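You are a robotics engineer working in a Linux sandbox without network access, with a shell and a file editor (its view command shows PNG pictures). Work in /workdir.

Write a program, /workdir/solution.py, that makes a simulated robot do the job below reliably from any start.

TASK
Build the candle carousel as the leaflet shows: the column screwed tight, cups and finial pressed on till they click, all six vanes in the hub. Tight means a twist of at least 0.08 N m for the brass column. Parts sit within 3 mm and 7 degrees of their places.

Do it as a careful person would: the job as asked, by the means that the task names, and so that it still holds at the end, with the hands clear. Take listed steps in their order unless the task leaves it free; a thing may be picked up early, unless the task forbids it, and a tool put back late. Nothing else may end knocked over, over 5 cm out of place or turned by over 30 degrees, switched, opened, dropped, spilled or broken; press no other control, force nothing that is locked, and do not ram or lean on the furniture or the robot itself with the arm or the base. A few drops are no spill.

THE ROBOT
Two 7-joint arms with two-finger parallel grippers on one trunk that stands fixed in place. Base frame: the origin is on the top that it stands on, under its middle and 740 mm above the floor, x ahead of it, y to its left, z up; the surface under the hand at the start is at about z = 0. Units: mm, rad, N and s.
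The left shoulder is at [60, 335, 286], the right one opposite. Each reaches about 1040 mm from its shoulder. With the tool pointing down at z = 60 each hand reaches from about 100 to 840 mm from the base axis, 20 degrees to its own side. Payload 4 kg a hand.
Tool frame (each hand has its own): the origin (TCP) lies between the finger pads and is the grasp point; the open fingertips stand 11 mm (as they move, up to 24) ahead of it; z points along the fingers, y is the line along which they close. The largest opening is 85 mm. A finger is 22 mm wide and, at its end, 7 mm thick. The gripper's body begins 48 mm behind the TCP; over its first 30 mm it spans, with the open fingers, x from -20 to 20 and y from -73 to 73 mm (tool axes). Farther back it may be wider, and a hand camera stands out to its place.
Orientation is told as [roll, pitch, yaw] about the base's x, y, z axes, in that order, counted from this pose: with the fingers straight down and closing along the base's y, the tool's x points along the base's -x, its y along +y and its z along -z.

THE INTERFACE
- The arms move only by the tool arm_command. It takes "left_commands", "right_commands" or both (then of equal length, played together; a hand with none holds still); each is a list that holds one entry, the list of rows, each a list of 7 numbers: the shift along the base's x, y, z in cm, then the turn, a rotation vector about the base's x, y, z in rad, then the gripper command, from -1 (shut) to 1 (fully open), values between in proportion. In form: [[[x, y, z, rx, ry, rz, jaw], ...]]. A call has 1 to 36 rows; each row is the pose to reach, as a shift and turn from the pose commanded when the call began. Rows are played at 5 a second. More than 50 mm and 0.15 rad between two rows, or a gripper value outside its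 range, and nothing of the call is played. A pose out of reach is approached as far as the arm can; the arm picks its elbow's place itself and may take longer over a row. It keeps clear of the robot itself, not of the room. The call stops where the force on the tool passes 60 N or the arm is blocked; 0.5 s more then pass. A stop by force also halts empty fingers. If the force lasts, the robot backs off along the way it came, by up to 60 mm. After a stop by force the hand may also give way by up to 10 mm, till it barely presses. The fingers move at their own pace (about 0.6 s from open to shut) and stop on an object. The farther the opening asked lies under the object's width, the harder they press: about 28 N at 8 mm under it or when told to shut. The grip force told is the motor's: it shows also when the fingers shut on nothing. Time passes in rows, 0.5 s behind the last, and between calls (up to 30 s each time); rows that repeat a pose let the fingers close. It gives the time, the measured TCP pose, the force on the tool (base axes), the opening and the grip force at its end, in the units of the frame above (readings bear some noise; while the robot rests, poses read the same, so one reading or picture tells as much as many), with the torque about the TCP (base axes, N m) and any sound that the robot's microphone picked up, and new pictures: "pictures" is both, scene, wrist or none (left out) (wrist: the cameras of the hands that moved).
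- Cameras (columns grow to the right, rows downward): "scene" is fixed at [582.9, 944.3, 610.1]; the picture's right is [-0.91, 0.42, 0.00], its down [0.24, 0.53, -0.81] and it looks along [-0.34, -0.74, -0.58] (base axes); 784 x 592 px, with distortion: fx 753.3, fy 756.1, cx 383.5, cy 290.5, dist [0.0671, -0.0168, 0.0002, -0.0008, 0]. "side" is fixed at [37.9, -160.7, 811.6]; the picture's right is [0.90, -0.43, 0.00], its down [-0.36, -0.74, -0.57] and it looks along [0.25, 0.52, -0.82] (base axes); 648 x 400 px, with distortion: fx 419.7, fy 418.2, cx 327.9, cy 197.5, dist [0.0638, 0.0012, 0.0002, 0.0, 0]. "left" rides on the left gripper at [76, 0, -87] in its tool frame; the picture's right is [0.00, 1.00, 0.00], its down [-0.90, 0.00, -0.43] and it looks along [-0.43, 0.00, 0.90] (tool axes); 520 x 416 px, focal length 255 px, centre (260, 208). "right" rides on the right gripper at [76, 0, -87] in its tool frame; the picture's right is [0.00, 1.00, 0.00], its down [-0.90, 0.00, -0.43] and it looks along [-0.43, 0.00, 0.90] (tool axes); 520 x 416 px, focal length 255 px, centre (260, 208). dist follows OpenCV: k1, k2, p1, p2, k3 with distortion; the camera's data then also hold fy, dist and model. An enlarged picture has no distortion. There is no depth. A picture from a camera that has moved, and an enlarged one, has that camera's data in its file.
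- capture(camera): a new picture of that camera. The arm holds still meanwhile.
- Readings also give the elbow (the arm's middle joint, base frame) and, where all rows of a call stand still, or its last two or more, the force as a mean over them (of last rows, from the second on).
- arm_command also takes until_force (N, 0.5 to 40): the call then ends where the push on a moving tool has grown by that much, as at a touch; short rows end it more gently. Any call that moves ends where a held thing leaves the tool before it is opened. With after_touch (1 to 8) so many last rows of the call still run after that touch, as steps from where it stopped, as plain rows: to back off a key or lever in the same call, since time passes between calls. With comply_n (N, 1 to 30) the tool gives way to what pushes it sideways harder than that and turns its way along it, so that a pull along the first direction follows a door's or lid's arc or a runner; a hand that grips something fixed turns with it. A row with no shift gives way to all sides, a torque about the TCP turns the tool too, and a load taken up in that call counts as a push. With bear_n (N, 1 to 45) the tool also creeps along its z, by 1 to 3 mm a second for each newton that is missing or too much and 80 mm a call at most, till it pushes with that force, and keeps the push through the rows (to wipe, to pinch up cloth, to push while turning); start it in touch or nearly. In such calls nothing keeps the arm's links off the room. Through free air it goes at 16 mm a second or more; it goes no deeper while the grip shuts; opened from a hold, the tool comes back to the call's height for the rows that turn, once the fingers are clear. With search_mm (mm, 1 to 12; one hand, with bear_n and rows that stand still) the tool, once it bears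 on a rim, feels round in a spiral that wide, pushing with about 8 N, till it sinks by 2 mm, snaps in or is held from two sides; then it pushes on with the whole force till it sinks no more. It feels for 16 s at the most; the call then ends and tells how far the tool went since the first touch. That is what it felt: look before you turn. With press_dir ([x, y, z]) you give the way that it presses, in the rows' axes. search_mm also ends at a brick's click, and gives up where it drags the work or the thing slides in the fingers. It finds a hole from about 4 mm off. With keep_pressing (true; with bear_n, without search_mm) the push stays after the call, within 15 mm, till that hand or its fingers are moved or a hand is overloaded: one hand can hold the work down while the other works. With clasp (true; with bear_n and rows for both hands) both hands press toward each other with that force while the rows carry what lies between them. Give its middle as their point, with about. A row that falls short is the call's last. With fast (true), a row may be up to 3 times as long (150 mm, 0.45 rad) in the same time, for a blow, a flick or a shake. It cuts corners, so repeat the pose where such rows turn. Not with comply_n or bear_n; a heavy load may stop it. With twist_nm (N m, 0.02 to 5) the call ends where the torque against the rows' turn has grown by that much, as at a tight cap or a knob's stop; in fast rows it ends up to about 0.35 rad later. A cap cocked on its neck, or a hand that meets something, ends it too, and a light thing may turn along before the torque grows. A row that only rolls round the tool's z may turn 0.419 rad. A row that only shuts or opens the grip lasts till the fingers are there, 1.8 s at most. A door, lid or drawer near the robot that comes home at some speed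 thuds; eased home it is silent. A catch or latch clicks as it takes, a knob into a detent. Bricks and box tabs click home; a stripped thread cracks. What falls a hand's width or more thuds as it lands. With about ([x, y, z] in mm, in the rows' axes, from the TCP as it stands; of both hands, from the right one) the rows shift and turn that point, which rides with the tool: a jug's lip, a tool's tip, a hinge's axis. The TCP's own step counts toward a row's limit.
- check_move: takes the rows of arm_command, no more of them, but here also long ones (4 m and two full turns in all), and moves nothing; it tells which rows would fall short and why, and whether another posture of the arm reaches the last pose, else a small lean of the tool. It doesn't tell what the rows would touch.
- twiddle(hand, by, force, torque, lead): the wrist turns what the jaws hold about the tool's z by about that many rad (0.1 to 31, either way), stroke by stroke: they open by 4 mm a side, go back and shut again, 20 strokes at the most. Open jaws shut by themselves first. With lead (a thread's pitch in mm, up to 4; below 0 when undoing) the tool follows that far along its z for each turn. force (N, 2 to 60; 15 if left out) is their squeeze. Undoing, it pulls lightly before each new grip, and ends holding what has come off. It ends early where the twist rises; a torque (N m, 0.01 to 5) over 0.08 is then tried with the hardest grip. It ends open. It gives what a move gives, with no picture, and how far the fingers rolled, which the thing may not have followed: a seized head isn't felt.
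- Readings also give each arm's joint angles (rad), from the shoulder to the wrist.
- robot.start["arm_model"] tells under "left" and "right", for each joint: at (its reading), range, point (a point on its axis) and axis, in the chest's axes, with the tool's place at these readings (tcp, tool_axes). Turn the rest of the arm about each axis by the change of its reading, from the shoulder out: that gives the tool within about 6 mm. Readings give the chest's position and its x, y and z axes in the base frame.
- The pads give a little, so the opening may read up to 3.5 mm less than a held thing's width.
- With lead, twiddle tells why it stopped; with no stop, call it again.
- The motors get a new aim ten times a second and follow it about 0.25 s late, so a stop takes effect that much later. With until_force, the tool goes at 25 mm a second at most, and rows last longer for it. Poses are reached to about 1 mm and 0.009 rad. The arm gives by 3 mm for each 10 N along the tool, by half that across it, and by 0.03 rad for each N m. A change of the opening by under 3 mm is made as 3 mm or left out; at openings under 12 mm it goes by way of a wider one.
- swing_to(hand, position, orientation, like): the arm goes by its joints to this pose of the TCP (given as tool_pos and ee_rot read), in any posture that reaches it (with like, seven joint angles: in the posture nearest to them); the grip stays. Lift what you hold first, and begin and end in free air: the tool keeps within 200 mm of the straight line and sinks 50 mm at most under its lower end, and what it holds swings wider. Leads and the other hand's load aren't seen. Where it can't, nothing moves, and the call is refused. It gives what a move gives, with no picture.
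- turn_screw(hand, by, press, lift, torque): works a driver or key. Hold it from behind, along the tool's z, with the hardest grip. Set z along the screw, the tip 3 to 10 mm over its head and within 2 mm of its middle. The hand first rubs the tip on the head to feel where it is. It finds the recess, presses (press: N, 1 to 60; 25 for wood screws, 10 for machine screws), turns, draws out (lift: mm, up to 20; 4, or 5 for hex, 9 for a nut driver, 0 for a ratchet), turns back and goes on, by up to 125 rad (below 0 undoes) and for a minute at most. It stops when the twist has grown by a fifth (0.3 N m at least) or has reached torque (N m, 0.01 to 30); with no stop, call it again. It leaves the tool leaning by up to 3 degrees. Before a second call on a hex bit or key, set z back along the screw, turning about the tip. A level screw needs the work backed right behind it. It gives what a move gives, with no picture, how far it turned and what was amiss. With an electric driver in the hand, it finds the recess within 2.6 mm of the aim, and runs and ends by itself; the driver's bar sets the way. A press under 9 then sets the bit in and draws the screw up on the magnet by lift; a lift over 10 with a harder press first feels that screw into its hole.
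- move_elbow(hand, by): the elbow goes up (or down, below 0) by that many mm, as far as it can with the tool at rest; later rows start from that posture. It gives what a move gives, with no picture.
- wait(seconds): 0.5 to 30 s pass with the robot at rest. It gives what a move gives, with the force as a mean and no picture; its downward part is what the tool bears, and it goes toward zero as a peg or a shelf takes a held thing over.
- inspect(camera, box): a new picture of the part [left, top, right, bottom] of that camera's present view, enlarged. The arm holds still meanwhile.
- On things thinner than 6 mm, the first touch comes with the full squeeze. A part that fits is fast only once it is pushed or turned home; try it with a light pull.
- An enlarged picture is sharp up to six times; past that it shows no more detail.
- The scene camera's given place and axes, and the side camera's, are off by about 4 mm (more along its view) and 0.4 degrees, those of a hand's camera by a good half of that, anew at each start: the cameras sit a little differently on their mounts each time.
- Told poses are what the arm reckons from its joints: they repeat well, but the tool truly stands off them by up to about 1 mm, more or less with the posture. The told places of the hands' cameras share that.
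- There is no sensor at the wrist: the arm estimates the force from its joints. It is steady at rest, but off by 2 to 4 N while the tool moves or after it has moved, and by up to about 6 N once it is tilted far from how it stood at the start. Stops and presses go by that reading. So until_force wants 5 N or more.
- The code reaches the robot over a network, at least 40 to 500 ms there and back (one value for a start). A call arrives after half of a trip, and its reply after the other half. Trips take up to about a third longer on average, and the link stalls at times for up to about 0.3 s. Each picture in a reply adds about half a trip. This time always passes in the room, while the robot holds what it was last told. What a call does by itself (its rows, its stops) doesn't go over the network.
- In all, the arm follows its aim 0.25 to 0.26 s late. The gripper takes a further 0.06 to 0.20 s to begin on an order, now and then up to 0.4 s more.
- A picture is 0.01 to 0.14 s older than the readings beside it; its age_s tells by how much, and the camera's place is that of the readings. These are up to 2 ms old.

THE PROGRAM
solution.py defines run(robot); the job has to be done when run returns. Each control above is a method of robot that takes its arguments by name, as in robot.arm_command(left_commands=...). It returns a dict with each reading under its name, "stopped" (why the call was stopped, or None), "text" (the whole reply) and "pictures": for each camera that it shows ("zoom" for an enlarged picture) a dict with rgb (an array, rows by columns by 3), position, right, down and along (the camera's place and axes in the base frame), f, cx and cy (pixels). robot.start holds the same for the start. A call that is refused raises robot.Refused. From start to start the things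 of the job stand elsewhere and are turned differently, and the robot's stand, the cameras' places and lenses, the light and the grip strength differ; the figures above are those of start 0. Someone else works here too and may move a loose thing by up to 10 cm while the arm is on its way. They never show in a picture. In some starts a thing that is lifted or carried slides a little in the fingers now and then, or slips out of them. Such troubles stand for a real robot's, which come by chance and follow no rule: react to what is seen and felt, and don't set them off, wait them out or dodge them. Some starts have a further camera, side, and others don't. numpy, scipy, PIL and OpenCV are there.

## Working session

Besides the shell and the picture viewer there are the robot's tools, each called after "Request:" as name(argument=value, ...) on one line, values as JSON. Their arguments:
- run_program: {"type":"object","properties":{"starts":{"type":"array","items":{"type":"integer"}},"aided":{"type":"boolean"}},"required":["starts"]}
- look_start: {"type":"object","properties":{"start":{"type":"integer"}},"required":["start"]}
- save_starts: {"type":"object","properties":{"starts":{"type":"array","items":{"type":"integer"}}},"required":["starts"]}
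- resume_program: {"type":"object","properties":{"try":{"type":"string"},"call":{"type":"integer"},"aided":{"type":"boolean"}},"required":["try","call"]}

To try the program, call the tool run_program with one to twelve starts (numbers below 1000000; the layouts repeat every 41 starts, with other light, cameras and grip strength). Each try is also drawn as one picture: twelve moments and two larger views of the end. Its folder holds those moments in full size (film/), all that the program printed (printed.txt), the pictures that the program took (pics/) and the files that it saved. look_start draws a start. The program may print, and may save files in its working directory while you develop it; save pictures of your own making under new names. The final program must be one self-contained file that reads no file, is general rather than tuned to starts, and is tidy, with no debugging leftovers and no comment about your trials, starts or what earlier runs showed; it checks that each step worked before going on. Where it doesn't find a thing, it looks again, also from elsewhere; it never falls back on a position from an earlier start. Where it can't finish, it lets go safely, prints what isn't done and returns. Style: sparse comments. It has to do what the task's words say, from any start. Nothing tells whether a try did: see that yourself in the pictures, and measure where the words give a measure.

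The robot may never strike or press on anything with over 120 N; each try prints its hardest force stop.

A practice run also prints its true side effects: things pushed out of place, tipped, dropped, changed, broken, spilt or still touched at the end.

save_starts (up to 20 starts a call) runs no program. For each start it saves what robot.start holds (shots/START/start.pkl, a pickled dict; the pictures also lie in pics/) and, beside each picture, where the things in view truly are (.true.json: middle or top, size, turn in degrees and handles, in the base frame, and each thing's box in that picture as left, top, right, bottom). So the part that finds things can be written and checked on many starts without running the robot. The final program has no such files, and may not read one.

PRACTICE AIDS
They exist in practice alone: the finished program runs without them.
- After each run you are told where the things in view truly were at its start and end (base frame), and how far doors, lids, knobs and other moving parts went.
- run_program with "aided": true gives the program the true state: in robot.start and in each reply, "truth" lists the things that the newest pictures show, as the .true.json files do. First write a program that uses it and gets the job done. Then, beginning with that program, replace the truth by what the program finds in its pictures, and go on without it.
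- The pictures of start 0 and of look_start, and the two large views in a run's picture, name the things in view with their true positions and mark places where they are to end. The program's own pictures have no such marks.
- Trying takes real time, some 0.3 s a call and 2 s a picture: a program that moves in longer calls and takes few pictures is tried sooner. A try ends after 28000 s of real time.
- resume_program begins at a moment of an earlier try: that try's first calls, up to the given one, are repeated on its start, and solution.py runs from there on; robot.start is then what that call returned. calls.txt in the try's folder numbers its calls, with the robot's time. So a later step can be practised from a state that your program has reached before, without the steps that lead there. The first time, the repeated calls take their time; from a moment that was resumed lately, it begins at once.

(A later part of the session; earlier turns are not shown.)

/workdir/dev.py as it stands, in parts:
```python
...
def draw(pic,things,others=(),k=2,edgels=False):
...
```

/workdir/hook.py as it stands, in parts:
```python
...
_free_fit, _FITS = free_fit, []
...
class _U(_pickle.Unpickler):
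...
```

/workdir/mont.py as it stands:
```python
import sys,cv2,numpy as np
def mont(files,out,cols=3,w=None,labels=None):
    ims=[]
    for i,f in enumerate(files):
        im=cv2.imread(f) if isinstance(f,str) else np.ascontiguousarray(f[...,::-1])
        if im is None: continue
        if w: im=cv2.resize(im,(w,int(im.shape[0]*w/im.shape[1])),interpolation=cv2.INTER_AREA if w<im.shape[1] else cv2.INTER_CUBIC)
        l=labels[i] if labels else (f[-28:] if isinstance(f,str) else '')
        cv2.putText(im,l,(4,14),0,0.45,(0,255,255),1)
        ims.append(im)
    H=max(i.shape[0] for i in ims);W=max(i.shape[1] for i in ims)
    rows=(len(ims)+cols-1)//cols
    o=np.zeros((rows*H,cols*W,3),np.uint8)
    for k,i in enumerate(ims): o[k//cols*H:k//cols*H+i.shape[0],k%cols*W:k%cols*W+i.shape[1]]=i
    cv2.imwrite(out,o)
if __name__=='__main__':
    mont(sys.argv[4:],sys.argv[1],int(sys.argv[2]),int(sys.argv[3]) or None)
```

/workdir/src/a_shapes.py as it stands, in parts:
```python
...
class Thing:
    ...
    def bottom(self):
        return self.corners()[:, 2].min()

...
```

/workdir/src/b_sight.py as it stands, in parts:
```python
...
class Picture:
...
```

Request:
run_program(starts=[4,6,15,31], aided=true)

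```text
start 4: the program ran to its end; ended at 1050 s after 658 calls; force stops 0; side effects: none; picture: runs/019_start4/film.png
truly, at the start (base frame, mm): carousel base middle [332.0, 268.0, 15.0], turned -145.0 degrees; chime candle middle [587.0, 453.0, 36.0], turned -135.0 degrees; chime candle middle [555.0, 421.0, 36.0], turned -135.0 degrees; chime candle middle [523.0, 389.0, 36.0], turned -135.0 degrees; fan hub middle [188.0, 460.0, 18.0], turned -148.0 degrees; fan vane middle [90.0, 215.0, 24.0], turned -45.0 degrees; fan vane middle [51.0, 176.0, 24.0], turned -45.0 degrees; fan vane middle [12.0, 137.0, 24.0], turned -45.0 degrees; fan vane middle [206.0, 98.0, 24.0], turned -45.0 degrees; fan vane middle [167.0, 59.0, 24.0], turned -45.0 degrees; fan vane middle [128.0, 20.0, 24.0], turned -45.0 degrees; brass column middle [460.0, 342.0, 71.0], turned -103.0 degrees; brass cup middle [286.0, 398.0, 12.0], turned -166.0 degrees; brass cup middle [402.0, 453.0, 12.0], turned -114.0 degrees; brass cup middle [519.0, 459.0, 12.0], turned -127.0 degrees; flame finial middle [276.0, 456.0, 16.0], turned -101.0 degrees
truly, at the end (base frame, mm): carousel base middle [330.0, 246.0, 15.0], turned -114.0 degrees; chime candle middle [381.0, 224.0, 54.0], turned 40.0 degrees; chime candle middle [284.0, 213.0, 54.0], turned -140.0 degrees; chime candle middle [324.0, 302.0, 54.0], turned 161.0 degrees; fan hub middle [330.0, 246.0, 157.0], turned 152.0 degrees; fan vane middle [332.0, 190.0, 161.0], turned -88.0 degrees; fan vane middle [110.0, 209.0, 11.0], turned -116.0 degrees; fan vane middle [328.0, 301.0, 161.0], turned 92.0 degrees; fan vane middle [379.0, 219.0, 160.0], turned -28.0 degrees; fan vane middle [281.0, 272.0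, 163.0], turned 152.0 degrees; fan vane middle [377.0, 275.0, 160.0], turned 32.0 degrees; brass column middle [330.0, 246.0, 91.0], turned -92.0 degrees; brass cup middle [324.0, 302.0, 27.0], turned -91.0 degrees; brass cup middle [284.0, 213.0, 27.0], turned 91.0 degrees; brass cup middle [381.0, 223.0, 27.0], turned -101.0 degrees; flame finial middle [331.0, 246.0, 182.0], turned -149.0 degrees
the column slipped out of the fingers
the base is not where it was
the vane did not go in
the vane slipped out of the fingers
no hand can take the vane
no hand can take the vane
enough

start 6: the program ran to its end; ended at 1196 s after 767 calls; force stops 0; side effects: none; picture: runs/019_start6/film.png
truly, at the start (base frame, mm): carousel base middle [318.0, 265.0, 15.0], turned -127.0 degrees; chime candle middle [587.0, 453.0, 36.0], turned -135.0 degrees; chime candle middle [555.0, 421.0, 36.0], turned -135.0 degrees; chime candle middle [523.0, 389.0, 36.0], turned -135.0 degrees; fan hub middle [297.0, 471.0, 18.0], turned -145.0 degrees; fan vane middle [89.0, 215.0, 24.0], turned -45.0 degrees; fan vane middle [51.0, 176.0, 24.0], turned -45.0 degrees; fan vane middle [12.0, 137.0, 24.0], turned -45.0 degrees; fan vane middle [206.0, 98.0, 24.0], turned -45.0 degrees; fan vane middle [167.0, 59.0, 24.0], turned -45.0 degrees; fan vane middle [128.0, 20.0, 24.0], turned -45.0 degrees; brass column middle [440.0, 370.0, 71.0], turned -128.0 degrees; brass cup middle [509.0, 326.0, 12.0], turned -102.0 degrees; brass cup middle [435.0, 518.0, 12.0], turned -147.0 degrees; brass cup middle [532.0, 470.0, 12.0], turned -122.0 degrees; flame finial middle [323.0, 530.0, 16.0], turned -158.0 degrees
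truly, at the end (base frame, mm): carousel base middle [321.0, 256.0, 15.0], turned -106.0 degrees; chime candle middle [308.0, 311.0, 54.0], turned 169.0 degrees; chime candle middle [375.0, 240.0, 54.0], turned -12.0 degrees; chime candle middle [281.0, 218.0, 54.0], turned -132.0 degrees; fan hub middle [321.0, 256.0, 157.0], turned 158.0 degrees; fan vane middle [328.0, 201.0, 161.0], turned -82.0 degrees; fan vane middle [314.0, 311.0, 161.0], turned 97.0 degrees; fan vane middle [372.0, 235.0, 163.0], turned -22.0 degrees; fan vane middle [270.0, 278.0, 160.0], turned 157.0 degrees; fan vane middle [365.0, 290.0, 163.0], turned 38.0 degrees; fan vane middle [277.0, 222.0, 159.0], turned -142.0 degrees; brass column middle [321.0, 256.0, 91.0], turned -134.0 degrees; brass cup middle [281.0, 218.0, 27.0], turned 92.0 degrees; brass cup middle [375.0, 240.0, 27.0], turned 166.0 degrees; brass cup middle [308.0, 311.0, 27.0], turned 22.0 degrees; flame finial middle [320.0, 256.0, 182.0], turned 150.0 degrees
the column is not tight
the candle has left its seat
the candle has left its seat
the candle has left its seat
enough

start 15: the program ran to its end; ended at 1040 s after 714 calls; force stops 0; side effects: none; picture: runs/019_start15/film.png
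truly, at the start (base frame, mm): carousel base middle [300.0, 278.0, 15.0], turned -132.0 degrees; chime candle middle [587.0, 453.0, 36.0], turned -135.0 degrees; chime candle middle [555.0, 421.0, 36.0], turned -135.0 degrees; chime candle middle [523.0, 389.0, 36.0], turned -135.0 degrees; fan hub middle [279.0, 481.0, 18.0], turned -147.0 degrees; fan vane middle [89.0, 215.0, 24.0], turned -45.0 degrees; fan vane middle [51.0, 176.0, 24.0], turned -45.0 degrees; fan vane middle [12.0, 137.0, 24.0], turned -45.0 degrees; fan vane middle [206.0, 98.0, 24.0], turned -45.0 degrees; fan vane middle [167.0, 59.0, 24.0], turned -45.0 degrees; fan vane middle [128.0, 20.0, 24.0], turned -45.0 degrees; brass column middle [452.0, 388.0, 71.0], turned -118.0 degrees; brass cup middle [232.0, 391.0, 12.0], turned -154.0 degrees; brass cup middle [430.0, 308.0, 12.0], turned -152.0 degrees; brass cup middle [392.0, 440.0, 12.0], turned -155.0 degrees; flame finial middle [307.0, 543.0, 16.0], turned -158.0 degrees
truly, at the end (base frame, mm): carousel base middle [322.0, 257.0, 15.0], turned -102.0 degrees; chime candle middle [377.0, 246.0, 54.0], turned -7.0 degrees; chime candle middle [285.0, 216.0, 54.0], turned -127.0 degrees; chime candle middle [305.0, 311.0, 54.0], turned 173.0 degrees; fan hub middle [323.0, 258.0, 157.0], turned 152.0 degrees; fan vane middle [325.0, 202.0, 163.0], turned -88.0 degrees; fan vane middle [320.0, 313.0, 159.0], turned 92.0 degrees; fan vane middle [3.0, 143.0, 23.0], turned -52.0 degrees; fan vane middle [372.0, 232.0, 160.0], turned -28.0 degrees; fan vane middle [273.0, 284.0, 162.0], turned 152.0 degrees; fan vane middle [369.0, 288.0, 158.0], turned 32.0 degrees; brass column middle [322.0, 257.0, 91.0], turned -110.0 degrees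; brass cup middle [285.0, 216.0, 27.0], turned 121.0 degrees; brass cup middle [305.0, 311.0, 27.0], turned -64.0 degrees; brass cup middle [377.0, 246.0, 27.0], turned -177.0 degrees; flame finial middle [324.0, 259.0, 182.0], turned 144.0 degrees
the vane slipped out of the fingers
no hand can take the vane
no hand can take the vane
no hand can take the vane
no hand can take the vane
enough

start 31: the program ran to its end; ended at 1000 s after 677 calls; force stops 0; side effects: none; picture: runs/019_start31/film.png
truly, at the start (base frame, mm): carousel base middle [279.0, 275.0, 15.0], turned -150.0 degrees; chime candle middle [587.0, 453.0, 36.0], turned -135.0 degrees; chime candle middle [555.0, 421.0, 36.0], turned -135.0 degrees; chime candle middle [523.0, 389.0, 36.0], turned -135.0 degrees; fan hub middle [305.0, 456.0, 18.0], turned -127.0 degrees; fan vane middle [89.0, 215.0, 24.0], turned -45.0 degrees; fan vane middle [51.0, 176.0, 24.0], turned -45.0 degrees; fan vane middle [12.0, 137.0, 24.0], turned -45.0 degrees; fan vane middle [206.0, 98.0, 24.0], turned -45.0 degrees; fan vane middle [167.0, 59.0, 24.0], turned -45.0 degrees; fan vane middle [128.0, 20.0, 24.0], turned -45.0 degrees; brass column middle [460.0, 352.0, 71.0], turned -123.0 degrees; brass cup middle [458.0, 271.0, 12.0], turned -143.0 degrees; brass cup middle [395.0, 411.0, 12.0], turned -101.0 degrees; brass cup middle [511.0, 495.0, 12.0], turned -158.0 degrees; flame finial middle [416.0, 573.0, 16.0], turned -146.0 degrees
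truly, at the end (base frame, mm): carousel base middle [323.0, 241.0, 15.0], turned -110.0 degrees; chime candle middle [280.0, 205.0, 54.0], turned -136.0 degrees; chime candle middle [313.0, 296.0, 54.0], turned 104.0 degrees; chime candle middle [375.0, 222.0, 54.0], turned 44.0 degrees; fan hub middle [323.0, 241.0, 157.0], turned -141.0 degrees; fan vane middle [375.0, 221.0, 162.0], turned -21.0 degrees; fan vane middle [271.0, 260.0, 161.0], turned 159.0 degrees; fan vane middle [366.0, 276.0, 163.0], turned 39.0 degrees; fan vane middle [279.0, 205.0, 160.0], turned -141.0 degrees; fan vane middle [331.0, 186.0, 160.0], turned -81.0 degrees; fan vane middle [314.0, 295.0, 163.0], turned 99.0 degrees; brass column middle [323.0, 241.0, 91.0], turned -105.0 degrees; brass cup middle [375.0, 222.0, 27.0], turned -173.0 degrees; brass cup middle [313.0, 296.0, 27.0], turned -10.0 degrees; brass cup middle [280.0, 205.0, 27.0], turned 52.0 degrees; flame finial middle [322.0, 240.0, 182.0], turned 163.0 degrees
the column is not tight
the vane has left its seat
the vane has left its seat
no hand can take the vane
enough
```

```bash
cd /workdir; grep -v -E "check_move|advance|feel off|move_elbow" runs/019_start4/log.txt | cut -c1-170 | awk 'NR<=75'
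```

```text
[4 9s]   view left [290. 450. 360.]
[8 11s]   view left [375. 535. 360.]
[12 14s]   confirm finial 0.76 at [275.1 456.2  16. ] err [-0.9  0.2  0. ] tilt 0.0/0 yaw -0/-101.0
[13 14s]   confirm base 0.67 at [330.7 266.8  15. ] err [-1.3 -1.2  0. ] tilt 0.0/0 yaw -55/-145.0
[14 14s]   confirm cup 0.85 at [285.2 397.   12. ] err [-0.8 -1.   0. ] tilt 0.0/0 yaw 0/-166.0
[15 14s]   confirm cup 0.84 at [401.9 451.6  12. ] err [-0.1 -1.4  0. ] tilt 0.0/0 yaw 0/-114.0
[16 14s]   confirm cup 0.74 at [518.1 457.4  12. ] err [-0.9 -1.6 -0. ] tilt 0.0/0 yaw -0/-127.0
[16 14s]   confirm candle 0.61 at [585.5 451.6  36. ] err [-1.5 -1.4 -0. ] tilt 0.0/0 yaw 0/-135.0
[17 14s]   confirm hub 0.71 at [187.2 460.1  17.5] err [-0.8  0.1 -0.5] tilt 0.0/0 yaw -28/-148.0
[17 14s]   confirm candle 0.59 at [521.9 388.2  36. ] err [-1.1 -0.8 -0. ] tilt 0.0/0 yaw 0/-135.0
[17 14s]   confirm candle 0.59 at [553.7 419.9  36. ] err [-1.3 -1.1 -0. ] tilt 0.0/0 yaw 0/-135.0
[18 14s]   confirm column 0.61 at [459.  340.5  70.5] err [-1.  -1.5 -0.5] tilt 0.0/0 yaw 0/-103.0
[18 14s]   view right [170. 110. 280.]
[25 22s]   confirm vane 0.73 at [ 11.5 137.2  24.1] err [-0.5  0.2  0.1] tilt 2.0/2 yaw -45/-45.0
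[26 22s]   confirm vane 0.75 at [128.1  19.9  24.1] err [ 0.1 -0.1  0.1] tilt 2.0/2 yaw -45/-45.0
[27 22s]   confirm vane 0.78 at [206.3  97.8  24.1] err [ 0.3 -0.2  0.1] tilt 2.0/2 yaw -45/-45.0
[27 22s]   confirm vane 0.75 at [167.2  58.8  24.1] err [ 0.2 -0.2  0.1] tilt 2.0/2 yaw -45/-45.0
[28 22s]   confirm vane 0.77 at [ 89.7 215.   24.1] err [-0.3  0.   0.1] tilt 2.0/2 yaw -45/-45.0
[28 22s]   reject vane 0.12 at [100.   45.9  24.1] err [-28.   25.9   0.1] tilt 2.0/2 yaw 40/-45.0
[29 22s]   confirm vane 0.72 at [ 50.5 176.2  24.1] err [-0.5  0.2  0.1] tilt 2.0/2 yaw -45/-45.0
[33 31s] PICK left column [459.  340.5   0. ] tilt 0 lean 0 yaw -180
[37 38s]   confirm column 0.66 at [459.  342.2  70.5] err [-1.   0.2 -0.5] tilt 0.0/0 yaw -0/-103.0
[46 52s] stopped arm_command stopped in row 5 (left hand): the held thing left the tool; the commanded pose is now the 
[46 52s] MISHAP the column slipped out of the fingers
[47 52s]   view left [340.3 323.5 255. ]
[53 61s]   confirm column 0.64 at [417.1 315.4  70.5] err [ 0.1 -0.6 -0.5] tilt 0.0/0 yaw -0/-109.0
[55 61s] PICK left column [417.  315.4   0. ] tilt 0 lean 0 yaw 180
[59 69s]   confirm column 0.68 at [416.5 315.8  70.5] err [-0.5 -0.2 -0.5] tilt 0.0/0 yaw -0/-109.0
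[70 86s]   confirm base 0.77 at [332.6 268.6  15. ] err [0.6 0.6 0. ] tilt 0.0/0 yaw -55/-145.0
[71 86s]   load column 0.63 moved [-0.1  0.2  0.2] at [331.1 267.  124.6] err [0.1 0.  0.6] tilt 0.4/0 yaw -15/-122.0 op 13.5
[78 97s]   confirm column 0.71 at [332.8 268.9  95.6] err [-0.2 -0.1  0.6] tilt 0.3/0 yaw -15/-123.0
[78 97s] TIGHTEN column
[86 118s] stopped arm_command stopped in row 8 (right hand): the force on the tool changed by as much as was asked; the 
[91 126s]   confirm column 0.67 at [332.8 269.9  94.5] err [-0.2 -0.1 -0.5] tilt 0.0/0 yaw -15/-123.0
[96 199s] twiddle 16.93 6
[97 249s] stopped twiddle the twist at the wrist rose to the torque asked for
[97 249s] twiddle 7.871 5
[100 251s]   confirm column 0.51 at [331.9 271.   91. ] err [-2.1 -1.   0. ] tilt 0.0/0 yaw -55/-122.0
[107 272s] SHIFT_BASE
[109 272s] PICK left base [332.6 268.6   0. ] tilt 0 lean 0 yaw 155
[112 280s]   reject base 0.29 at [332.6 268.6  15. ] err [2.6 7.6 0. ] tilt 0.0/0 yaw -55/-144.0
[112 280s] MISHAP the base is not where it was
[113 280s]   view left [300.8 300.4 255. ]
[119 289s]   confirm base 0.75 at [329.1 261.3  15. ] err [-0.9  0.3  0. ] tilt 0.0/0 yaw -54/-144.0
[119 289s] SHIFT_BASE
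[121 289s] PICK left base [329.1 261.3  -0. ] tilt 0 lean 0 yaw 146
[125 300s]   confirm base 0.82 at [329.7 261.4  15. ] err [-0.3  0.4 -0. ] tilt 0.0/0 yaw 66/-144.0
[134 314s] PUT base [328. 248.  15.] tilt 0 drop -0.0 lean 0
[141 322s]   confirm base 0.84 at [328.4 248.4  15. ] err [-0.6  0.4  0. ] tilt 0.0/0 yaw 96/-114.0
[143 322s] PICK left cup [285.2 397.    0. ] tilt 0 lean 10 yaw -160
[148 328s]   confirm cup 0.88 at [285.6 397.6  12. ] err [-0.4 -0.4  0. ] tilt 0.0/0 yaw 0/-166.0
[160 345s]   confirm base 0.84 at [328.4 247.1  15. ] err [-0.6 -0.9  0. ] tilt 0.0/0 yaw 96/-114.0
[161 345s]   load cup 0.77 moved [-0.2 -0.1 -0.1] at [322.9 303.7  77.3] err [ 0.9 -1.3  0.3] tilt 0.1/0 yaw 76/-91.0 op 27.6
[166 355s] stopped arm_command stopped in row 6 (left hand): the force on the tool changed by as much as was asked; the c
[169 358s]   confirm cup 0.89 at [323.2 303.3  28.5] err [ 0.2 -0.7  0.5] tilt 0.6/0 yaw 76/-91.0
[169 358s] PRESS cup
[179 375s] heard snap
[182 376s] PICK left cup [401.9 451.6   0. ] tilt 0 lean 10 yaw -160
[187 383s]   confirm cup 0.88 at [401.7 452.2  12. ] err [-0.3 -0.8  0. ] tilt 0.0/0 yaw 0/-114.0
[201 409s]   confirm base 0.84 at [329.  248.5  15. ] err [0.  0.5 0. ] tilt 0.0/0 yaw 96/-114.0
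[202 409s]   load cup 0.67 moved [-1.1  0.1  0.6] at [283.2 215.5  76.5] err [0.2 0.5 0.5] tilt 2.2/2 yaw -154/91.0 op 26.7
[206 417s] stopped arm_command stopped in row 6 (left hand): the force on the tool changed by as much as was asked; the c
[209 420s]   confirm cup 0.88 at [283.5 215.2  28.5] err [-0.5  0.2  0.5] tilt 0.4/0 yaw -154/91.0
[209 420s] PRESS cup
[218 436s] heard snap
[221 437s] PICK left cup [518.1 457.4  -0. ] tilt 0 lean 10 yaw 140
[226 445s]   confirm cup 0.88 at [518.  459.1  12. ] err [-1.   0.1 -0. ] tilt 0.0/0 yaw -0/-127.0
[239 463s]   confirm base 0.82 at [328.3 248.   15. ] err [-0.7  0.   0. ] tilt 0.0/0 yaw 96/-114.0
[240 463s]   load cup 0.76 moved [-0.  -0.7 -0.1] at [380.7 226.7  76.2] err [-1.3 -0.3  0.2] tilt 0.3/1 yaw 26/-101.0 op 27.6
[248 475s]   confirm cup 0.88 at [379.2 225.1  28.3] err [-0.8  0.1  0.3] tilt 0.5/0 yaw 26/-101.0
[248 475s] PRESS cup
[258 494s] heard snap
[261 495s] PICK left candle [521.9 388.2   5. ] tilt 0 lean 0 yaw -170
[267 505s]   confirm candle 0.85 at [523.6 388.6  36. ] err [ 0.6 -0.4 -0. ] tilt 0.0/0 yaw -0/-135.0
[281 524s]   confirm base 0.84 at [329.  247.7  15. ] err [-0.  -0.3  0. ] tilt 0.0/0 yaw 96/-114.0
```

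```bash
cd /workdir; cat > t_log.py <<'E'
import pickle,sys,numpy as np
np.set_printoptions(precision=1,suppress=True,linewidth=200)
log,st=pickle.load(open(f'/workdir/runs/{sys.argv[1]}/record.pkl','rb'));off=min(st)
a,b=int(sys.argv[2]),int(sys.argv[3]);want=sys.argv[4:] 
for i in range(a,b+1):
    n,kw,r=log[i-off]
    if n=='check_move': continue
    if isinstance(r,str): print(i,n,r);continue
    side=kw.get('hand') or kw.get('camera') or ('left' if 'left_commands' in kw else 'right')
    o={k:v for k,v in kw.items() if 'commands' not in k and k not in('hand','camera','box')}
    s=f'{i} {n[:7]} {side[0]} '
    if side+'_commands' in kw: s+=f"{len(kw[side+'_commands'][0])}r "
    if side+'_tool_pos' in r: s+=f"{np.array(r[side+'_tool_pos'])} {np.degrees(r[side+'_ee_rot']).round()} F{np.array(r[side+'_ft_force'])} op {r[side+'_opening']} {o or ''} {(r['stopped'] or '')[:60]}"
    if r.get('pictures'): s+=' '.join(f"{t['name'][-6:]}{t['centre']}y{t['yaw']:.0f}t{t.get('tilt')}" for t in r.get('truth') or [] if any(w in t['name'] for w in want))
    print(s)
E
python t_log.py 019_start4 78 113 base column; for s in 6 31; do grep -A12 TIGHTEN runs/019_start$s/log.txt | cut -c1-150 | head -24; done
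```

```text
78 inspect l l base[333.0, 269.0, 15.0]y-145t0 column[333.0, 269.0, 95.0]y-123t0
80 arm_com l 22r [349.7 600.6 340. ] [ -0.   0. -45.] F[ 1.6 -0.6 -0.6] op 22.8  
82 arm_com r 1r [ 190.6 -110.7  359.5] [ -0.  -0. -90.] F[-0.4  0.2  0.8] op 0.0  
83 arm_com r 30r [281.9 157.2  96. ] [-26. -32. 108.] F[ 0.9 -0.5 -1.6] op 0.0  
84 move_el r [281.5 157.1  96.2] [-26. -32. 108.] F[ 1.  -0.6 -2.6] op 0.0 {'by': 200} 
85 arm_com r 5r [300.4 198.   46.9] [-25. -32. 108.] F[ 2.9 -0.8 -1.2] op 0.0  
86 arm_com r 10r [300.6 198.3  46.1] [-25. -32. 108.] F[ 1.5 -1.3 -2.3] op 0.0 {'until_force': 6} stopped in row 8 (right hand): the force on the tool changed
87 arm_com r 8r [300.8 199.1  45.8] [-26. -32. 108.] F[-2.2 -6.3 14.4] op 0.0 {'bear_n': 15, 'keep_pressing': True, 'press_dir': [0, 0, -1]} 
89 arm_com l 1r [349.7 600.3 340.3] [  0.   0. -45.] F[ 1.5 -0.4 -0.6] op 30.0  
90 arm_com l 22r [332.  267.9 202.4] [ -0.   0. 165.] F[ 1.8 -0.4  0.2] op 30.0  
91 inspect l l base[333.0, 270.0, 15.0]y-145t0 column[333.0, 270.0, 95.0]y-123t0
92 arm_com l 2r [333.3 270.5 203. ] [ -0.  -0. 165.] F[ 0.7 -0.2 -0.1] op 30.0  
93 arm_com l 2r [333.1 269.7 203. ] [  0.  -0. 164.] F[ 0.9 -0.7  0. ] op 30.0  
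94 arm_com l 19r [332.5 269.9 134.2] [  0.   0. 165.] F[-0.9 -0.1  0.5] op 30.0 {'until_force': 10} 
95 arm_com l 2r [332.7 269.9 134.4] [  0.   0. 165.] F[-0.8 -0.2  0.5] op 30.0  
96 twiddle l [333.8 271.6 131.8] [  0.  -0. -85.] F[ 1.3  1.  -0.3] op 21.9 {'by': 31, 'lead': 1, 'torque': 0.13} 
97 twiddle l [333.7 272.3 130.6] [ 0.  0. 41.] F[ 0.7 -0.6 -0.9] op 21.9 {'by': 31, 'lead': 1, 'torque': 0.13} the twist at the wrist rose to the torque asked for
98 arm_com l 1r [333.7 272.3 130.6] [ 0.  0. 41.] F[ 0.6 -0.7 -0.8] op 30.0  
99 arm_com l 3r [333.  272.6 200.5] [-0. -0. 41.] F[-0.4  0.5  0.3] op 30.0  
100 inspect l l base[334.0, 272.0, 15.0]y-144t0 column[334.0, 272.0, 91.0]y-122t0
101 move_el l [333.1 272.4 200.6] [ 0.  0. 41.] F[ 1.   0.4 -1.2] op 30.0 {'by': 200} 
103 arm_com l 23r [344.4 475.9 287.3] [   0.    0. -149.] F[-0.4 -1.1 -0.5] op 30.0  
104 arm_com l 15r [350.2 600.3 340.4] [  0.  -0. -45.] F[ 2.6  0.  -0.9] op 30.0  
105 arm_com r 7r [281.4 155.4  87.3] [-26. -32. 108.] F[ 2.3 -0.3 -0.5] op 0.0  
107 arm_com r 30r [ 190.4 -109.4  360. ] [ -0.   0. -90.] F[ 0.2 -0.8  0.4] op 0.0  
111 arm_com l 23r [332.2 268.3 199. ] [ -0.  -0. 155.] F[ 1.6  1.5 -0.1] op 30.0  
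112 inspect l l base[330.0, 261.0, 15.0]y-144t0 column[330.0, 261.0, 91.0]y-122t0
[78 94s] TIGHTEN column
[84 110s]   move_elbow right [193.0, -129.9, 630.9]
[86 114s] stopped arm_command stopped in row 8 (right hand): the force on the tool changed by as much as was asked; the 
[86 114s]   feel off [-0.2  0.2  7. ]
[91 123s]   confirm column 0.68 at [320.1 267.1  94.5] err [ 0.1  0.1 -0.5] tilt 0.0/0 yaw -27/-154.0
[98 198s] twiddle 16.93 6
[99 248s] stopped twiddle the twist at the wrist rose to the torque asked for
[99 248s] twiddle 7.871 5
[102 250s]   confirm column 0.62 at [319.4 268.2  93.8] err [-0.6 -0.8  2.8] tilt 0.0/0 yaw -156/-152.0
[103 253s]   move_elbow left [86.0, 357.9, 705.1]
[109 271s] MISHAP the column is not tight
[109 271s] -- advance cpu 8
[109 271s] TIGHTEN column
[113 282s] stopped arm_command stopped in row 7 (right hand): the force on the tool changed by as much as was asked; the 
[113 282s]   feel off [-0.4  0.1  7. ]
[117 288s]   confirm column 0.62 at [319.5 269.5  93.8] err [0.5 1.5 2.8] tilt 0.0/0 yaw -156/-152.0
[124 310s] stopped twiddle the twist at the wrist rose to the torque asked for
[124 310s] twiddle 0.035 2
[127 312s]   confirm column 0.69 at [319.3 268.5  89.6] err [ 0.3 -0.5 -1.4] tilt 0.0/0 yaw -156/-153.0
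[132 325s] -- advance cpu 9
[132 325s] SHIFT_BASE
[134 325s] PICK left base [319.2 265.8  -0. ] tilt 0 lean 0 yaw 154
[137 333s]   confirm base 0.81 at [320.  267.8  15. ] err [ 1.  -0.2  0. ] tilt 0.0/0 yaw -155/-126.0
[147 348s] PUT base [320. 256.  15.] tilt 0 drop 0.0 lean 0
[63 63s] TIGHTEN column
[69 78s]   move_elbow right [200.0, -131.0, 629.0]
[71 82s] stopped arm_command stopped in row 7 (right hand): the force on the tool changed by as much as was asked; the 
[71 82s]   feel off [0.2 0.1 7.2]
[76 90s]   confirm column 0.62 at [280.4 277.1  94.5] err [ 0.4  1.1 -0.5] tilt 0.0/0 yaw -21/-147.0
[81 163s] twiddle 17.104 6
[82 212s] stopped twiddle the twist at the wrist rose to the torque asked for
[82 212s] twiddle 7.854 5
[85 214s]   confirm column 0.56 at [281.3 276.9  94.9] err [-0.7 -2.1  3.9] tilt 0.0/0 yaw -61/-145.0
[86 217s]   move_elbow left [63.0, 396.9, 701.9]
[90 227s]   move_elbow left [254.1, 301.2, 658.0]
[93 236s] MISHAP the column is not tight
[93 236s] -- advance cpu 7
[93 236s] TIGHTEN column
[97 246s] stopped arm_command stopped in row 7 (right hand): the force on the tool changed by as much as was asked; the 
[97 246s]   feel off [-0.1  0.1  7.1]
[101 253s]   move_elbow left [33.0, 290.1, 703.9]
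[102 253s]   confirm column 0.57 at [280.4 278.   94.9] err [-0.6  1.   3.9] tilt 0.0/0 yaw -61/-145.0
[109 274s] stopped twiddle the twist at the wrist rose to the torque asked for
[109 274s] twiddle 0.035 2
[112 277s]   confirm column 0.64 at [280.4 277.8  89.1] err [-0.6 -0.2 -1.9] tilt 0.0/0 yaw -61/-146.0
[117 288s] -- advance cpu 8
[117 288s] SHIFT_BASE
[119 288s] PICK left base [279.1 275.3   0. ] tilt 0 lean 0 yaw 139
```

```bash
cd /workdir; grep -v -E "check_move|advance|move_elbow" runs/019_start4/log.txt | cut -c1-170 | awk '/PICK right vane/{f=1} f' 
```

```text
[423 728s] PICK right vane [ 63.5 241.3   8. ] tilt 2 lean 22 yaw -45
[428 734s]   confirm vane 0.78 at [ 90.4 214.4  24.1] err [ 0.4 -0.6  0.1] tilt 2.0/2 yaw -45/-45.0
[441 755s]   confirm base 0.84 at [330.3 247.6  15. ] err [ 0.3 -0.4  0. ] tilt 0.0/0 yaw 96/-114.0
[442 755s]   load vane 0.49 moved [-0.  0. -0.] at [366.6 195.  203.4] err [ 0.6 -1.  -0.6] tilt 0.5/0 yaw -85/-85.0 op 3.9
[442 755s]   confirm hub 0.56 at [330.6 247.1 157. ] err [0.6 0.1 0. ] tilt 2.7/1 yaw -88/156.0
[449 768s]   feel off [ 0.  -0.3  3.2]
[455 777s] stopped arm_command stopped in row 9 (right hand): the force on the tool changed by as much as was asked; the 
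[455 777s]   feel off [ 1.8  0.9 15.7]
[461 785s] stopped arm_command stopped in row 8 (right hand): the force on the tool changed by as much as was asked; the 
[461 785s]   feel off [ 0.8  0.5 15.7]
[467 793s] stopped arm_command stopped in row 8 (right hand): the force on the tool changed by as much as was asked; the 
[467 793s]   feel off [ 1.2 -0.5 14.3]
[470 799s]   feel off [ 0.5 -0.4  3. ]
[476 809s]   feel off [0.4 0.5 4.6]
[480 815s] stopped arm_command stopped in row 9 (right hand): the force on the tool changed by as much as was asked; the 
[480 815s]   feel off [ 0.9 -0.1 15.4]
[482 818s] MISHAP the vane did not go in
[485 820s]   confirm base 0.79 at [329.6 246.   15. ] err [-0.4  0.   0. ] tilt 0.0/0 yaw 96/-114.0
[486 820s]   load vane 0.53 moved [-0. -0. -0.] at [364.7 192.8 205. ] err [ 0.7 -0.2 -1. ] tilt 3.1/3 yaw -87/-88.0 op 3.9
[486 820s]   confirm hub 0.56 at [330.  245.5 157. ] err [ 0.  -0.5  0. ] tilt 1.8/3 yaw -93/150.0
[490 830s]   feel off [ 0.4 -0.3  1.8]
[493 833s]   confirm vane 0.69 at [328.1 189.5 162.8] err [ 0.1 -0.5  4.8] tilt 2.3/5 yaw -92/-92.0
[495 833s] PICK right vane [ 24.4 202.4   8. ] tilt 2 lean 2 yaw 135
[500 842s]   confirm vane 0.82 at [ 50.8 176.1  24.1] err [-0.2  0.1  0.1] tilt 2.0/2 yaw -45/-45.0
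[513 860s] stopped arm_command stopped in row 6 (right hand): the held thing left the tool; the commanded pose is now the
[513 860s] MISHAP the vane slipped out of the fingers
[514 860s]   view right [ 95.2 147.9 255. ]
[521 864s]   view right [166.6 218.3 255.1]
[525 868s]   STRAY vane 0.71 bottom 1.9 up [ 0.   0.7 -0.7] at [110.9 209.9  13.5] err [0.9 0.9 2.5] tilt 133.8/133 yaw -116/-116.0
[527 868s] PICK right vane [-14.8 163.4   8. ] tilt 2 lean 2 yaw 135
[531 875s]   confirm vane 0.81 at [ 11.6 137.3  24.1] err [-0.4  0.3  0.1] tilt 2.0/2 yaw -45/-45.0
[539 889s]   confirm base 0.72 at [329.7 245.4  15. ] err [-0.3 -0.6 -0. ] tilt 0.0/0 yaw 96/-114.0
[540 889s]   load vane 0.69 moved [-0.4  0.2 -0.1] at [300.9 301.5 203.9] err [-0.1 -0.5 -0.1] tilt 1.6/2 yaw 87/87.0 op 3.9
[540 889s]   confirm hub 0.69 at [330.3 245.4 157. ] err [ 0.3 -0.6 -0. ] tilt 3.2/3 yaw -92/148.0
[547 902s]   feel off [ 0.1 -0.3  0.6]
[550 904s]   confirm vane 0.81 at [332.9 301.5 164.5] err [-0.1  0.5  1.5] tilt 2.1/1 yaw 87/87.0
[552 904s] PICK right vane [180.2 124.1   8. ] tilt 2 lean 2 yaw -45
[558 912s]   confirm vane 0.78 at [207.4  97.4  24.1] err [ 1.4 -0.6  0.1] tilt 2.0/2 yaw -45/-45.0
[570 930s]   confirm base 0.77 at [329.6 245.7  15. ] err [-0.4 -0.3 -0. ] tilt 0.0/0 yaw 96/-114.0
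[571 930s]   load vane 0.52 moved [ 0.1 -0.2  0.1] at [394.4 243.  202.1] err [ 1.4 -0.   0.1] tilt 3.1/3 yaw -31/-31.0 op 3.9
[571 930s]   confirm hub 0.69 at [330.6 245.4 157. ] err [ 0.6 -0.6  0. ] tilt 3.0/2 yaw -93/147.0
[575 940s]   feel off [0.1 0.1 0.9]
[578 943s]   confirm vane 0.63 at [377.  215.  159.6] err [ 1.  -0.   0.6] tilt 2.8/5 yaw -33/-33.0
[580 943s] PICK right vane [141.1  85.2   8. ] tilt 2 lean 2 yaw 135
[586 954s]   confirm vane 0.82 at [167.4  59.4  24.1] err [0.4 0.4 0.1] tilt 2.0/2 yaw -45/-45.0
[595 971s]   confirm base 0.72 at [329. 246.  15.] err [-1.  0. -0.] tilt 0.0/0 yaw 97/-114.0
[596 971s]   load vane 0.65 moved [-0.   0.3 -0.2] at [301.7 302.4 206.5] err [-0.3  0.4  0.5] tilt 3.0/3 yaw 147/147.0 op 3.9
[596 971s]   confirm hub 0.62 at [329.9 245.5 157. ] err [-0.1 -0.5 -0. ] tilt 2.7/3 yaw -92/147.0
[600 981s]   feel off [-0.1 -0.4  0.5]
[603 983s]   confirm vane 0.84 at [281.9 274.4 163.7] err [-0.1  0.4  1.7] tilt 1.3/1 yaw 149/149.0
[605 983s] PICK right vane [102.   46.1   8. ] tilt 2 lean 2 yaw 135
[611 994s]   confirm vane 0.83 at [128.8  20.7  24.1] err [0.8 0.7 0.1] tilt 2.0/2 yaw -45/-45.0
[624 1014s]   confirm base 0.55 at [329.4 246.7  15. ] err [-0.6  0.7 -0. ] tilt 0.0/0 yaw 97/-114.0
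[625 1014s]   load vane 0.61 moved [-1.   0.3  0.9] at [393.5 242.8 199.8] err [ 0.5 -0.2 -0.2] tilt 4.0/6 yaw 28/28.0 op 3.9
[625 1014s]   confirm hub 0.54 at [329.4 246.  157. ] err [-0.6  0.  -0. ] tilt 1.0/1 yaw -89/150.0
[632 1027s]   feel off [ 0.2  0.2 -0.2]
[635 1030s]   confirm vane 0.80 at [377.7 275.2 160.5] err [0.7 0.2 0.5] tilt 1.8/4 yaw 32/32.0
[635 1030s] RELAY vane  
[644 1035s] MISHAP no hand can take the vane
[644 1035s] RELAY vane  
[651 1035s] MISHAP no hand can take the vane
[651 1035s] RELAY vane  
[658 1035s] MISHAP no hand can take the vane
[658 1035s] END
```

```bash
cd /workdir; python t_log.py 019_start4 441 450 hub | cut -c1-200;  python t_log.py 019_start4 486 493 hub | cut -c1-200; for s in 6 15 31; do grep -v -E "check_move|advance|move_elbow" runs/019_start$s/log.txt | awk '/PICK right vane/{f=1} f' | grep -E "feel off|MISHAP|STRAY|reject|LOOK" | cut -c1-150; done
```

```text
441 inspect r an hub[330.0, 247.0, 157.0]y156t1
442 inspect r an hub[330.0, 247.0, 157.0]y156t1
443 arm_com r 4r [334.1 214.9 228.4] [ -3.  19. -89.] F[-0.5 -0.1 -0.1] op 3.9  
444 arm_com r 7r [334.9 215.5 207.5] [ -3.  19. -89.] F[-1.4 -0.2 -0.9] op 3.9 {'until_force': 10} 
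445 arm_com r 2r [333.2 214.9 207.5] [ -3.  19. -89.] F[-0.8  0.8 -0.1] op 3.9  
446 arm_com r 2r [334.3 214.6 206.9] [ -3.  19. -89.] F[-2.2  1.8  0.8] op 3.9  
447 arm_com r 2r [334.  215.4 207.5] [ -2.  19. -89.] F[-0.9  0.4 -1.3] op 3.9  
448 arm_com r 2r [334.1 215.4 207.4] [ -2.  19. -89.] F[-0.9  0.4 -1.3] op 3.9  
449 arm_com r 15r [333.2 214.2 190.3] [ -3.  19. -89.] F[0.9 0.9 2.8] op 3.9 {'until_force': 8} 
450 arm_com r 3r [334.1 214.3 204.9] [ -3.  19. -89.] F[ 0.1  0.  -0.8] op 3.9  
486 inspect r an hub[330.0, 246.0, 157.0]y150t3
487 arm_com r 4r [329.7 211.1 229.5] [ -2.  21. -94.] F[-0.2  0.4  0. ] op 3.9  
488 arm_com r 7r [329.  211.8 206. ] [ -2.  21. -94.] F[ 0.8 -0.1 -2.4] op 3.9 {'until_force': 10} 
489 arm_com r 2r [330.  211.6 206.3] [ -2.  21. -94.] F[ 0.3  0.3 -1.9] op 3.9  
490 arm_com r 15r [329.6 211.5 187.8] [ -2.  21. -94.] F[-0.7 -1.4  2. ] op 3.9 {'until_force': 8} 
491 arm_com r 1r [329.5 211.6 186.5] [ -2.  21. -94.] F[-1.5  1.2 -1.4] op 12.9  
492 arm_com r 5r [329.9 193.  234. ] [ -2.  21. -94.] F[-0.2  0.7 -0.8] op 12.9  
493 inspect r an hub[330.0, 246.0, 157.0]y148t3
[464 801s]   feel off [0.  0.1 0.1]
[492 844s]   feel off [ 0.3  0.1 -0. ]
[515 880s]   feel off [ 0.1 -0.1  0.5]
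[543 922s]   feel off [-0.6  0.2  0.6]
[576 966s]   feel off [-0.1 -0.2  0.3]
[605 1005s]   feel off [-0.7  0.1 14.1]
[609 1010s]   feel off [-0.   0.2 16.3]
[615 1019s]   feel off [ 0.1  1.  16. ]
[618 1023s]   feel off [-0.2  0.3 15.3]
[624 1033s]   feel off [ 0.7 -1.3  0.3]
[627 1035s] LOOK_OVER
[633 1043s] MISHAP the candle has left its seat
[676 1091s]   STRAY candle 0.65 bottom 22.0 up [ 0. -0.  1.] at [307.9 309.9  53.3] err [-0.1 -1.1 -0.7] tilt 2.3/0 yaw -12/169.0
[676 1091s] LOOK_OVER
[680 1096s] MISHAP the candle has left its seat
[718 1136s]   STRAY candle 0.72 bottom 22.2 up [ 0. -0.  1.] at [307.6 310.2  53.3] err [-0.4 -0.8 -0.7] tilt 1.4/0 yaw -12/169.0
[718 1136s] LOOK_OVER
[723 1144s] MISHAP the candle has left its seat
[761 1185s]   STRAY candle 0.59 bottom 20.7 up [-0.1  0.1  1. ] at [308.8 308.7  52.1] err [ 0.8 -2.3 -1.9] tilt 4.9/0 yaw 162/169.0
[767 1196s]   reject base 0.41 at [320.1 255.6  15. ] err [-0.9 -0.4 -0. ] tilt 0.0/0 yaw -138/-106.0
[767 1196s] MISHAP the base is not where it was
[436 726s]   feel off [ 0.2 -0.2  0.5]
[474 776s]   feel off [0.2 0.  0.2]
[510 808s] MISHAP the vane slipped out of the fingers
[518 819s]   reject vane 0.32 at [  5.5 151.3  24.1] err [2.5 8.3 1.1] tilt 2.0/92 yaw -60/-52.0
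[524 822s]   STRAY vane 0.40 bottom -2.3 up [-0.3  1.   0. ] at [ 16.8 150.5  21.3] err [13.8  7.5 -1.7] tilt 89.1/92 yaw -50/-52.0
[556 863s]   feel off [ 0.1 -0.8  0.2]
[591 915s]   feel off [-0.5 -0.1  0.4]
[623 963s]   feel off [ 0.1  0.3 16.1]
[629 972s]   feel off [-0.1  0.4  0. ]
[650 979s] MISHAP no hand can take the vane
[666 979s] MISHAP no hand can take the vane
[682 979s] MISHAP no hand can take the vane
[698 979s] MISHAP no hand can take the vane
[714 979s] MISHAP no hand can take the vane
[453 729s]   feel off [0.3 0.3 0.5]
[477 764s]   feel off [ 0.2  0.5 -0. ]
[505 800s]   feel off [-0.5  0.3  0.3]
[534 836s]   feel off [-0.3 -0.1  0.7]
[565 874s]   feel off [ 0.1 -0.2  0.8]
[591 910s]   feel off [ 0.1 -0.4  5.5]
[597 918s]   feel off [ 0.4  0.1 15.8]
[603 926s]   feel off [ 0.1  0.1 14.3]
[609 933s]   feel off [ 0.8  0.4 14.5]
[613 940s]   feel off [ 0.7 -0.1  4.2]
[619 948s]   feel off [-0.3  0.1  0.4]
[622 952s] LOOK_OVER
[628 956s] MISHAP the vane has left its seat
[639 960s]   STRAY vane 0.27 bottom 139.4 up [-0.6  0.8 -0.1] at [367.2 215.9 173.1] err [-7.8 -5.1 11.1] tilt 93.5/3 yaw 171/-21.0
[650 973s]   STRAY vane 0.76 bottom 146.2 up [-0.  0.  1.] at [374.7 220.7 162.6] err [-0.3 -0.3  0.6] tilt 3.4/3 yaw -21/-21.0
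[650 973s] LOOK_OVER
[655 983s] MISHAP the vane has left its seat
[666 987s]   STRAY vane 0.26 bottom 138.3 up [-0.7  0.7 -0. ] at [366.6 215.9 173.6] err [-8.4 -5.1 11.6] tilt 92.0/3 yaw 171/-21.0
[677 999s]   STRAY vane 0.73 bottom 157.9 up [-0. -0. -1.] at [374.6 219.9 177.2] err [-0.4 -1.1 15.2] tilt 176.5/3 yaw -21/-21.0
[677 999s] MISHAP no hand can take the vane
[677 999s] MISHAP no hand can take the vane
```

```bash
cd /workdir; python t_log.py 019_start4 500 514 | cut -c1-220;  python t_log.py 019_start15 496 511 | cut -c1-220; python t_log.py 019_start4 40 46 | cut -c1-220; python - <<'E'
import pickle,numpy as np
np.set_printoptions(precision=2,suppress=True,linewidth=200)
for run,i in (('019_start4',513),('019_start15',510),('019_start4',46)):
    log,st=pickle.load(open(f'/workdir/runs/{run}/record.pkl','rb'));n,kw,r=log[i];print(np.array(list(kw.values())[0][0])[:7,:6].tolist() and np.array(list(kw.values())[0][0])[:7:2,:6],r.get('heard'),r['text'][:0])
E
```

```text
500 inspect r 
501 arm_com r 2r [ 31.9 195.6  81.5] [ -0.  -2. 135.] F[-0.2  1.4  0.3] op 20.1  
502 arm_com r 2r [ 31.5 194.7  81.3] [  0.  -2. 135.] F[0.1 1.3 0.7] op 20.1  
503 arm_com r 2r [ 31.7 195.5  81.9] [  0.  -2. 135.] F[-1.2  0.3 -0.1] op 20.1  
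504 arm_com r 2r [ 31.6 195.1  80.6] [ -0.  -2. 135.] F[-0.3  2.5  0.8] op 20.1  
505 arm_com r 9r [ 31.  195.3  51.2] [ -0.  -2. 135.] F[-1.6  0.7  0.7] op 20.1 {'until_force': 10} 
506 arm_com r 2r [ 31.3 196.5  51.4] [  0.  -2. 135.] F[-2.   1.1  1.3] op 20.1  
507 arm_com r 2r [ 30.8 195.3  51.8] [ -0.  -2. 135.] F[-0.6  1.7  1.7] op 20.1  
508 arm_com r 2r [ 31.1 196.5  51.8] [ -0.  -2. 135.] F[-0.7  1.   1.5] op 20.1  
509 arm_com r 2r [ 31.  195.4  50.4] [  0.  -2. 135.] F[-0.9 -0.1  1.6] op 20.1  
510 arm_com r 1r [ 31.  195.9  50.9] [  0.  -2. 135.] F[-0.6  2.2  0.2] op 3.9  
511 arm_com r 4r [ 30.6 195.5  70.8] [  0.  -2. 135.] F[-1.9  0.7  1. ] op 3.9  
513 arm_com r 29r [ 41.9 197.6 157.5] [  0.  -2. 140.] F[0.7 0.  1.8] op 0.0  stopped in row 6 (right hand): the held thing left the tool;
496 move_el r [ -0.9 148.7  89.5] [ -0. -12. 135.] F[ 2.5 -0.5 -0.3] op 19.9 {'by': 200} 
497 inspect r 
498 arm_com r 2r [  0.9 148.9  90.1] [  0. -12. 135.] F[1.1 0.9 0.1] op 19.9  
499 arm_com r 2r [ -0.  150.   89.2] [  0. -12. 135.] F[ 0.   0.3 -0.7] op 19.9  
500 arm_com r 2r [  1.  149.   90.4] [ -0. -12. 135.] F[-1.1 -0.2 -1.6] op 19.9  
501 arm_com r 2r [  0.3 148.9  89.2] [ -0. -12. 135.] F[-1.1  0.9 -1.1] op 19.9  
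502 arm_com r 11r [ -5.6 155.3  51. ] [  0. -12. 135.] F[ 2.3 -1.2 -0.5] op 19.9 {'until_force': 10} 
503 arm_com r 2r [ -4.7 154.8  51. ] [  0. -12. 135.] F[ 2.2 -1.1 -1.1] op 19.9  
504 arm_com r 2r [ -5.6 155.3  50.6] [  0. -12. 135.] F[ 1.5 -1.1  0.5] op 19.9  
505 arm_com r 2r [ -5.5 155.6  51.6] [  0. -12. 135.] F[ 2.2 -1.2  1. ] op 19.9  
506 arm_com r 2r [ -5.  154.4  50.7] [  0. -12. 135.] F[ 1.5 -0.4  1.5] op 19.9  
507 arm_com r 1r [ -5.3 154.4  50.7] [ -0. -12. 135.] F[-0.5  0.   0.7] op 4.0  
508 arm_com r 4r [ -4.9 154.3  70.8] [ -0. -12. 135.] F[ 1.  -0.5 -0.6] op 4.0  
510 arm_com r 21r [ 26.4 160.1  97.8] [ -0. -12. 137.] F[-0.2 -1.4 -1.6] op 0.0  stopped in row 4 (right hand): the held thing left the tool;
40 arm_com l 2r [458.6 342.4 179. ] [  -0.    0. -180.] F[ 1.4  0.5 -1.1] op 30.0  
41 arm_com l 19r [458.9 342.3 109.9] [ -0.   0. 180.] F[1.7 0.2 0.1] op 30.0 {'until_force': 10} 
42 arm_com l 2r [459.  342.3 110.1] [ -0.   0. 180.] F[ 1.6 -0.2  0.2] op 30.0  
43 arm_com l 1r [459.  342.5 110.1] [  0.   0. 180.] F[0.4 0.4 0.4] op 13.5  
44 arm_com l 4r [459.1 342.1 130. ] [  0.   0. 180.] F[ 1.5 -1.2 -2.2] op 13.5  
46 arm_com l 8r [372.  291.7 154.3] [ -0.   0. 170.] F[ 1.8  0.5 -1.5] op 0.0  stopped in row 5 (left hand): the held thing left the tool; 
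[[ 0.    0.    2.   -0.   -0.    0.  ]
 [ 0.    0.    6.   -0.   -0.    0.  ]
 [ 0.    0.    8.    0.    0.    0.  ]
 [ 2.84  0.49  9.68  0.01 -0.    0.26]] None 
[[ 0.    0.    1.2  -0.   -0.    0.  ]
 [ 2.13  0.38  2.19 -0.   -0.    0.02]
 [ 6.4   1.13  4.18 -0.   -0.01  0.06]
 [10.66  1.89  6.16 -0.01 -0.01  0.11]] None 
[[ -1.83  -1.07   0.5    0.    -0.    -0.04]
 [ -5.5   -3.21   1.5    0.    -0.    -0.11]
 [ -9.16  -5.36   2.51   0.    -0.    -0.19]
 [-12.83  -7.5    3.51  -0.    -0.    -0.26]] None 
```

```bash
cd /workdir; cat > t_s.py <<'E'
exec(open('/workdir/replay.py').read())
def load_fits(run):
    out=[]
    for n,pair,shape,middle,known,truth in _U(open(f'/workdir/runs/{run}/fits.pkl','rb')).load():
        P=[]
        for rgb,eye,axes,focal,centre,cover in pair:
            p=Picture.__new__(Picture);p.rgb=rgb.astype(np.float32);p.eye,p.axes,p.focal,p.centre,p.cover=eye,axes,focal,centre,cover;p.extent=np.array(rgb.shape[1::-1]);P.append(p)
        out.append((n,P,shape,middle,known,truth))
    return out
if __name__=='__main__' and sys.argv[0]=='t_s.py':
    ims=[]
    for a in sys.argv[1:]:
        run,k=a.split(':');n,P,shape,middle,known,truth=load_fits(run)[int(k)];t0=time.time()
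        t,q=_free_fit(P,shape,middle,known);print(a,middle,q,t.middle,t.pose[2,:3],t.bottom(),time.time()-t0,P[0].extent)
        ims+=[cv2.resize(draw(p,[t],known,1),(640,512)) for p in P]
    mont(ims,'tmp/a.png',2)
E
python t_s.py 019_start4:0 019_start15:0
```

```text
019_start4:0 [104.9 204.9  14.2] 0.7142020332013969 [110.9 210.   13.5] [ 0.   0.7 -0.7] 1.8632733218000155 2.014878511428833 [520 416]
019_start15:0 [ 26.2 139.9  -5.2] 0.4046430847468864 [ 16.7 150.5  21.3] [-0.3  1.   0. ] -2.2692778449528177 1.870161771774292 [520 416]
```

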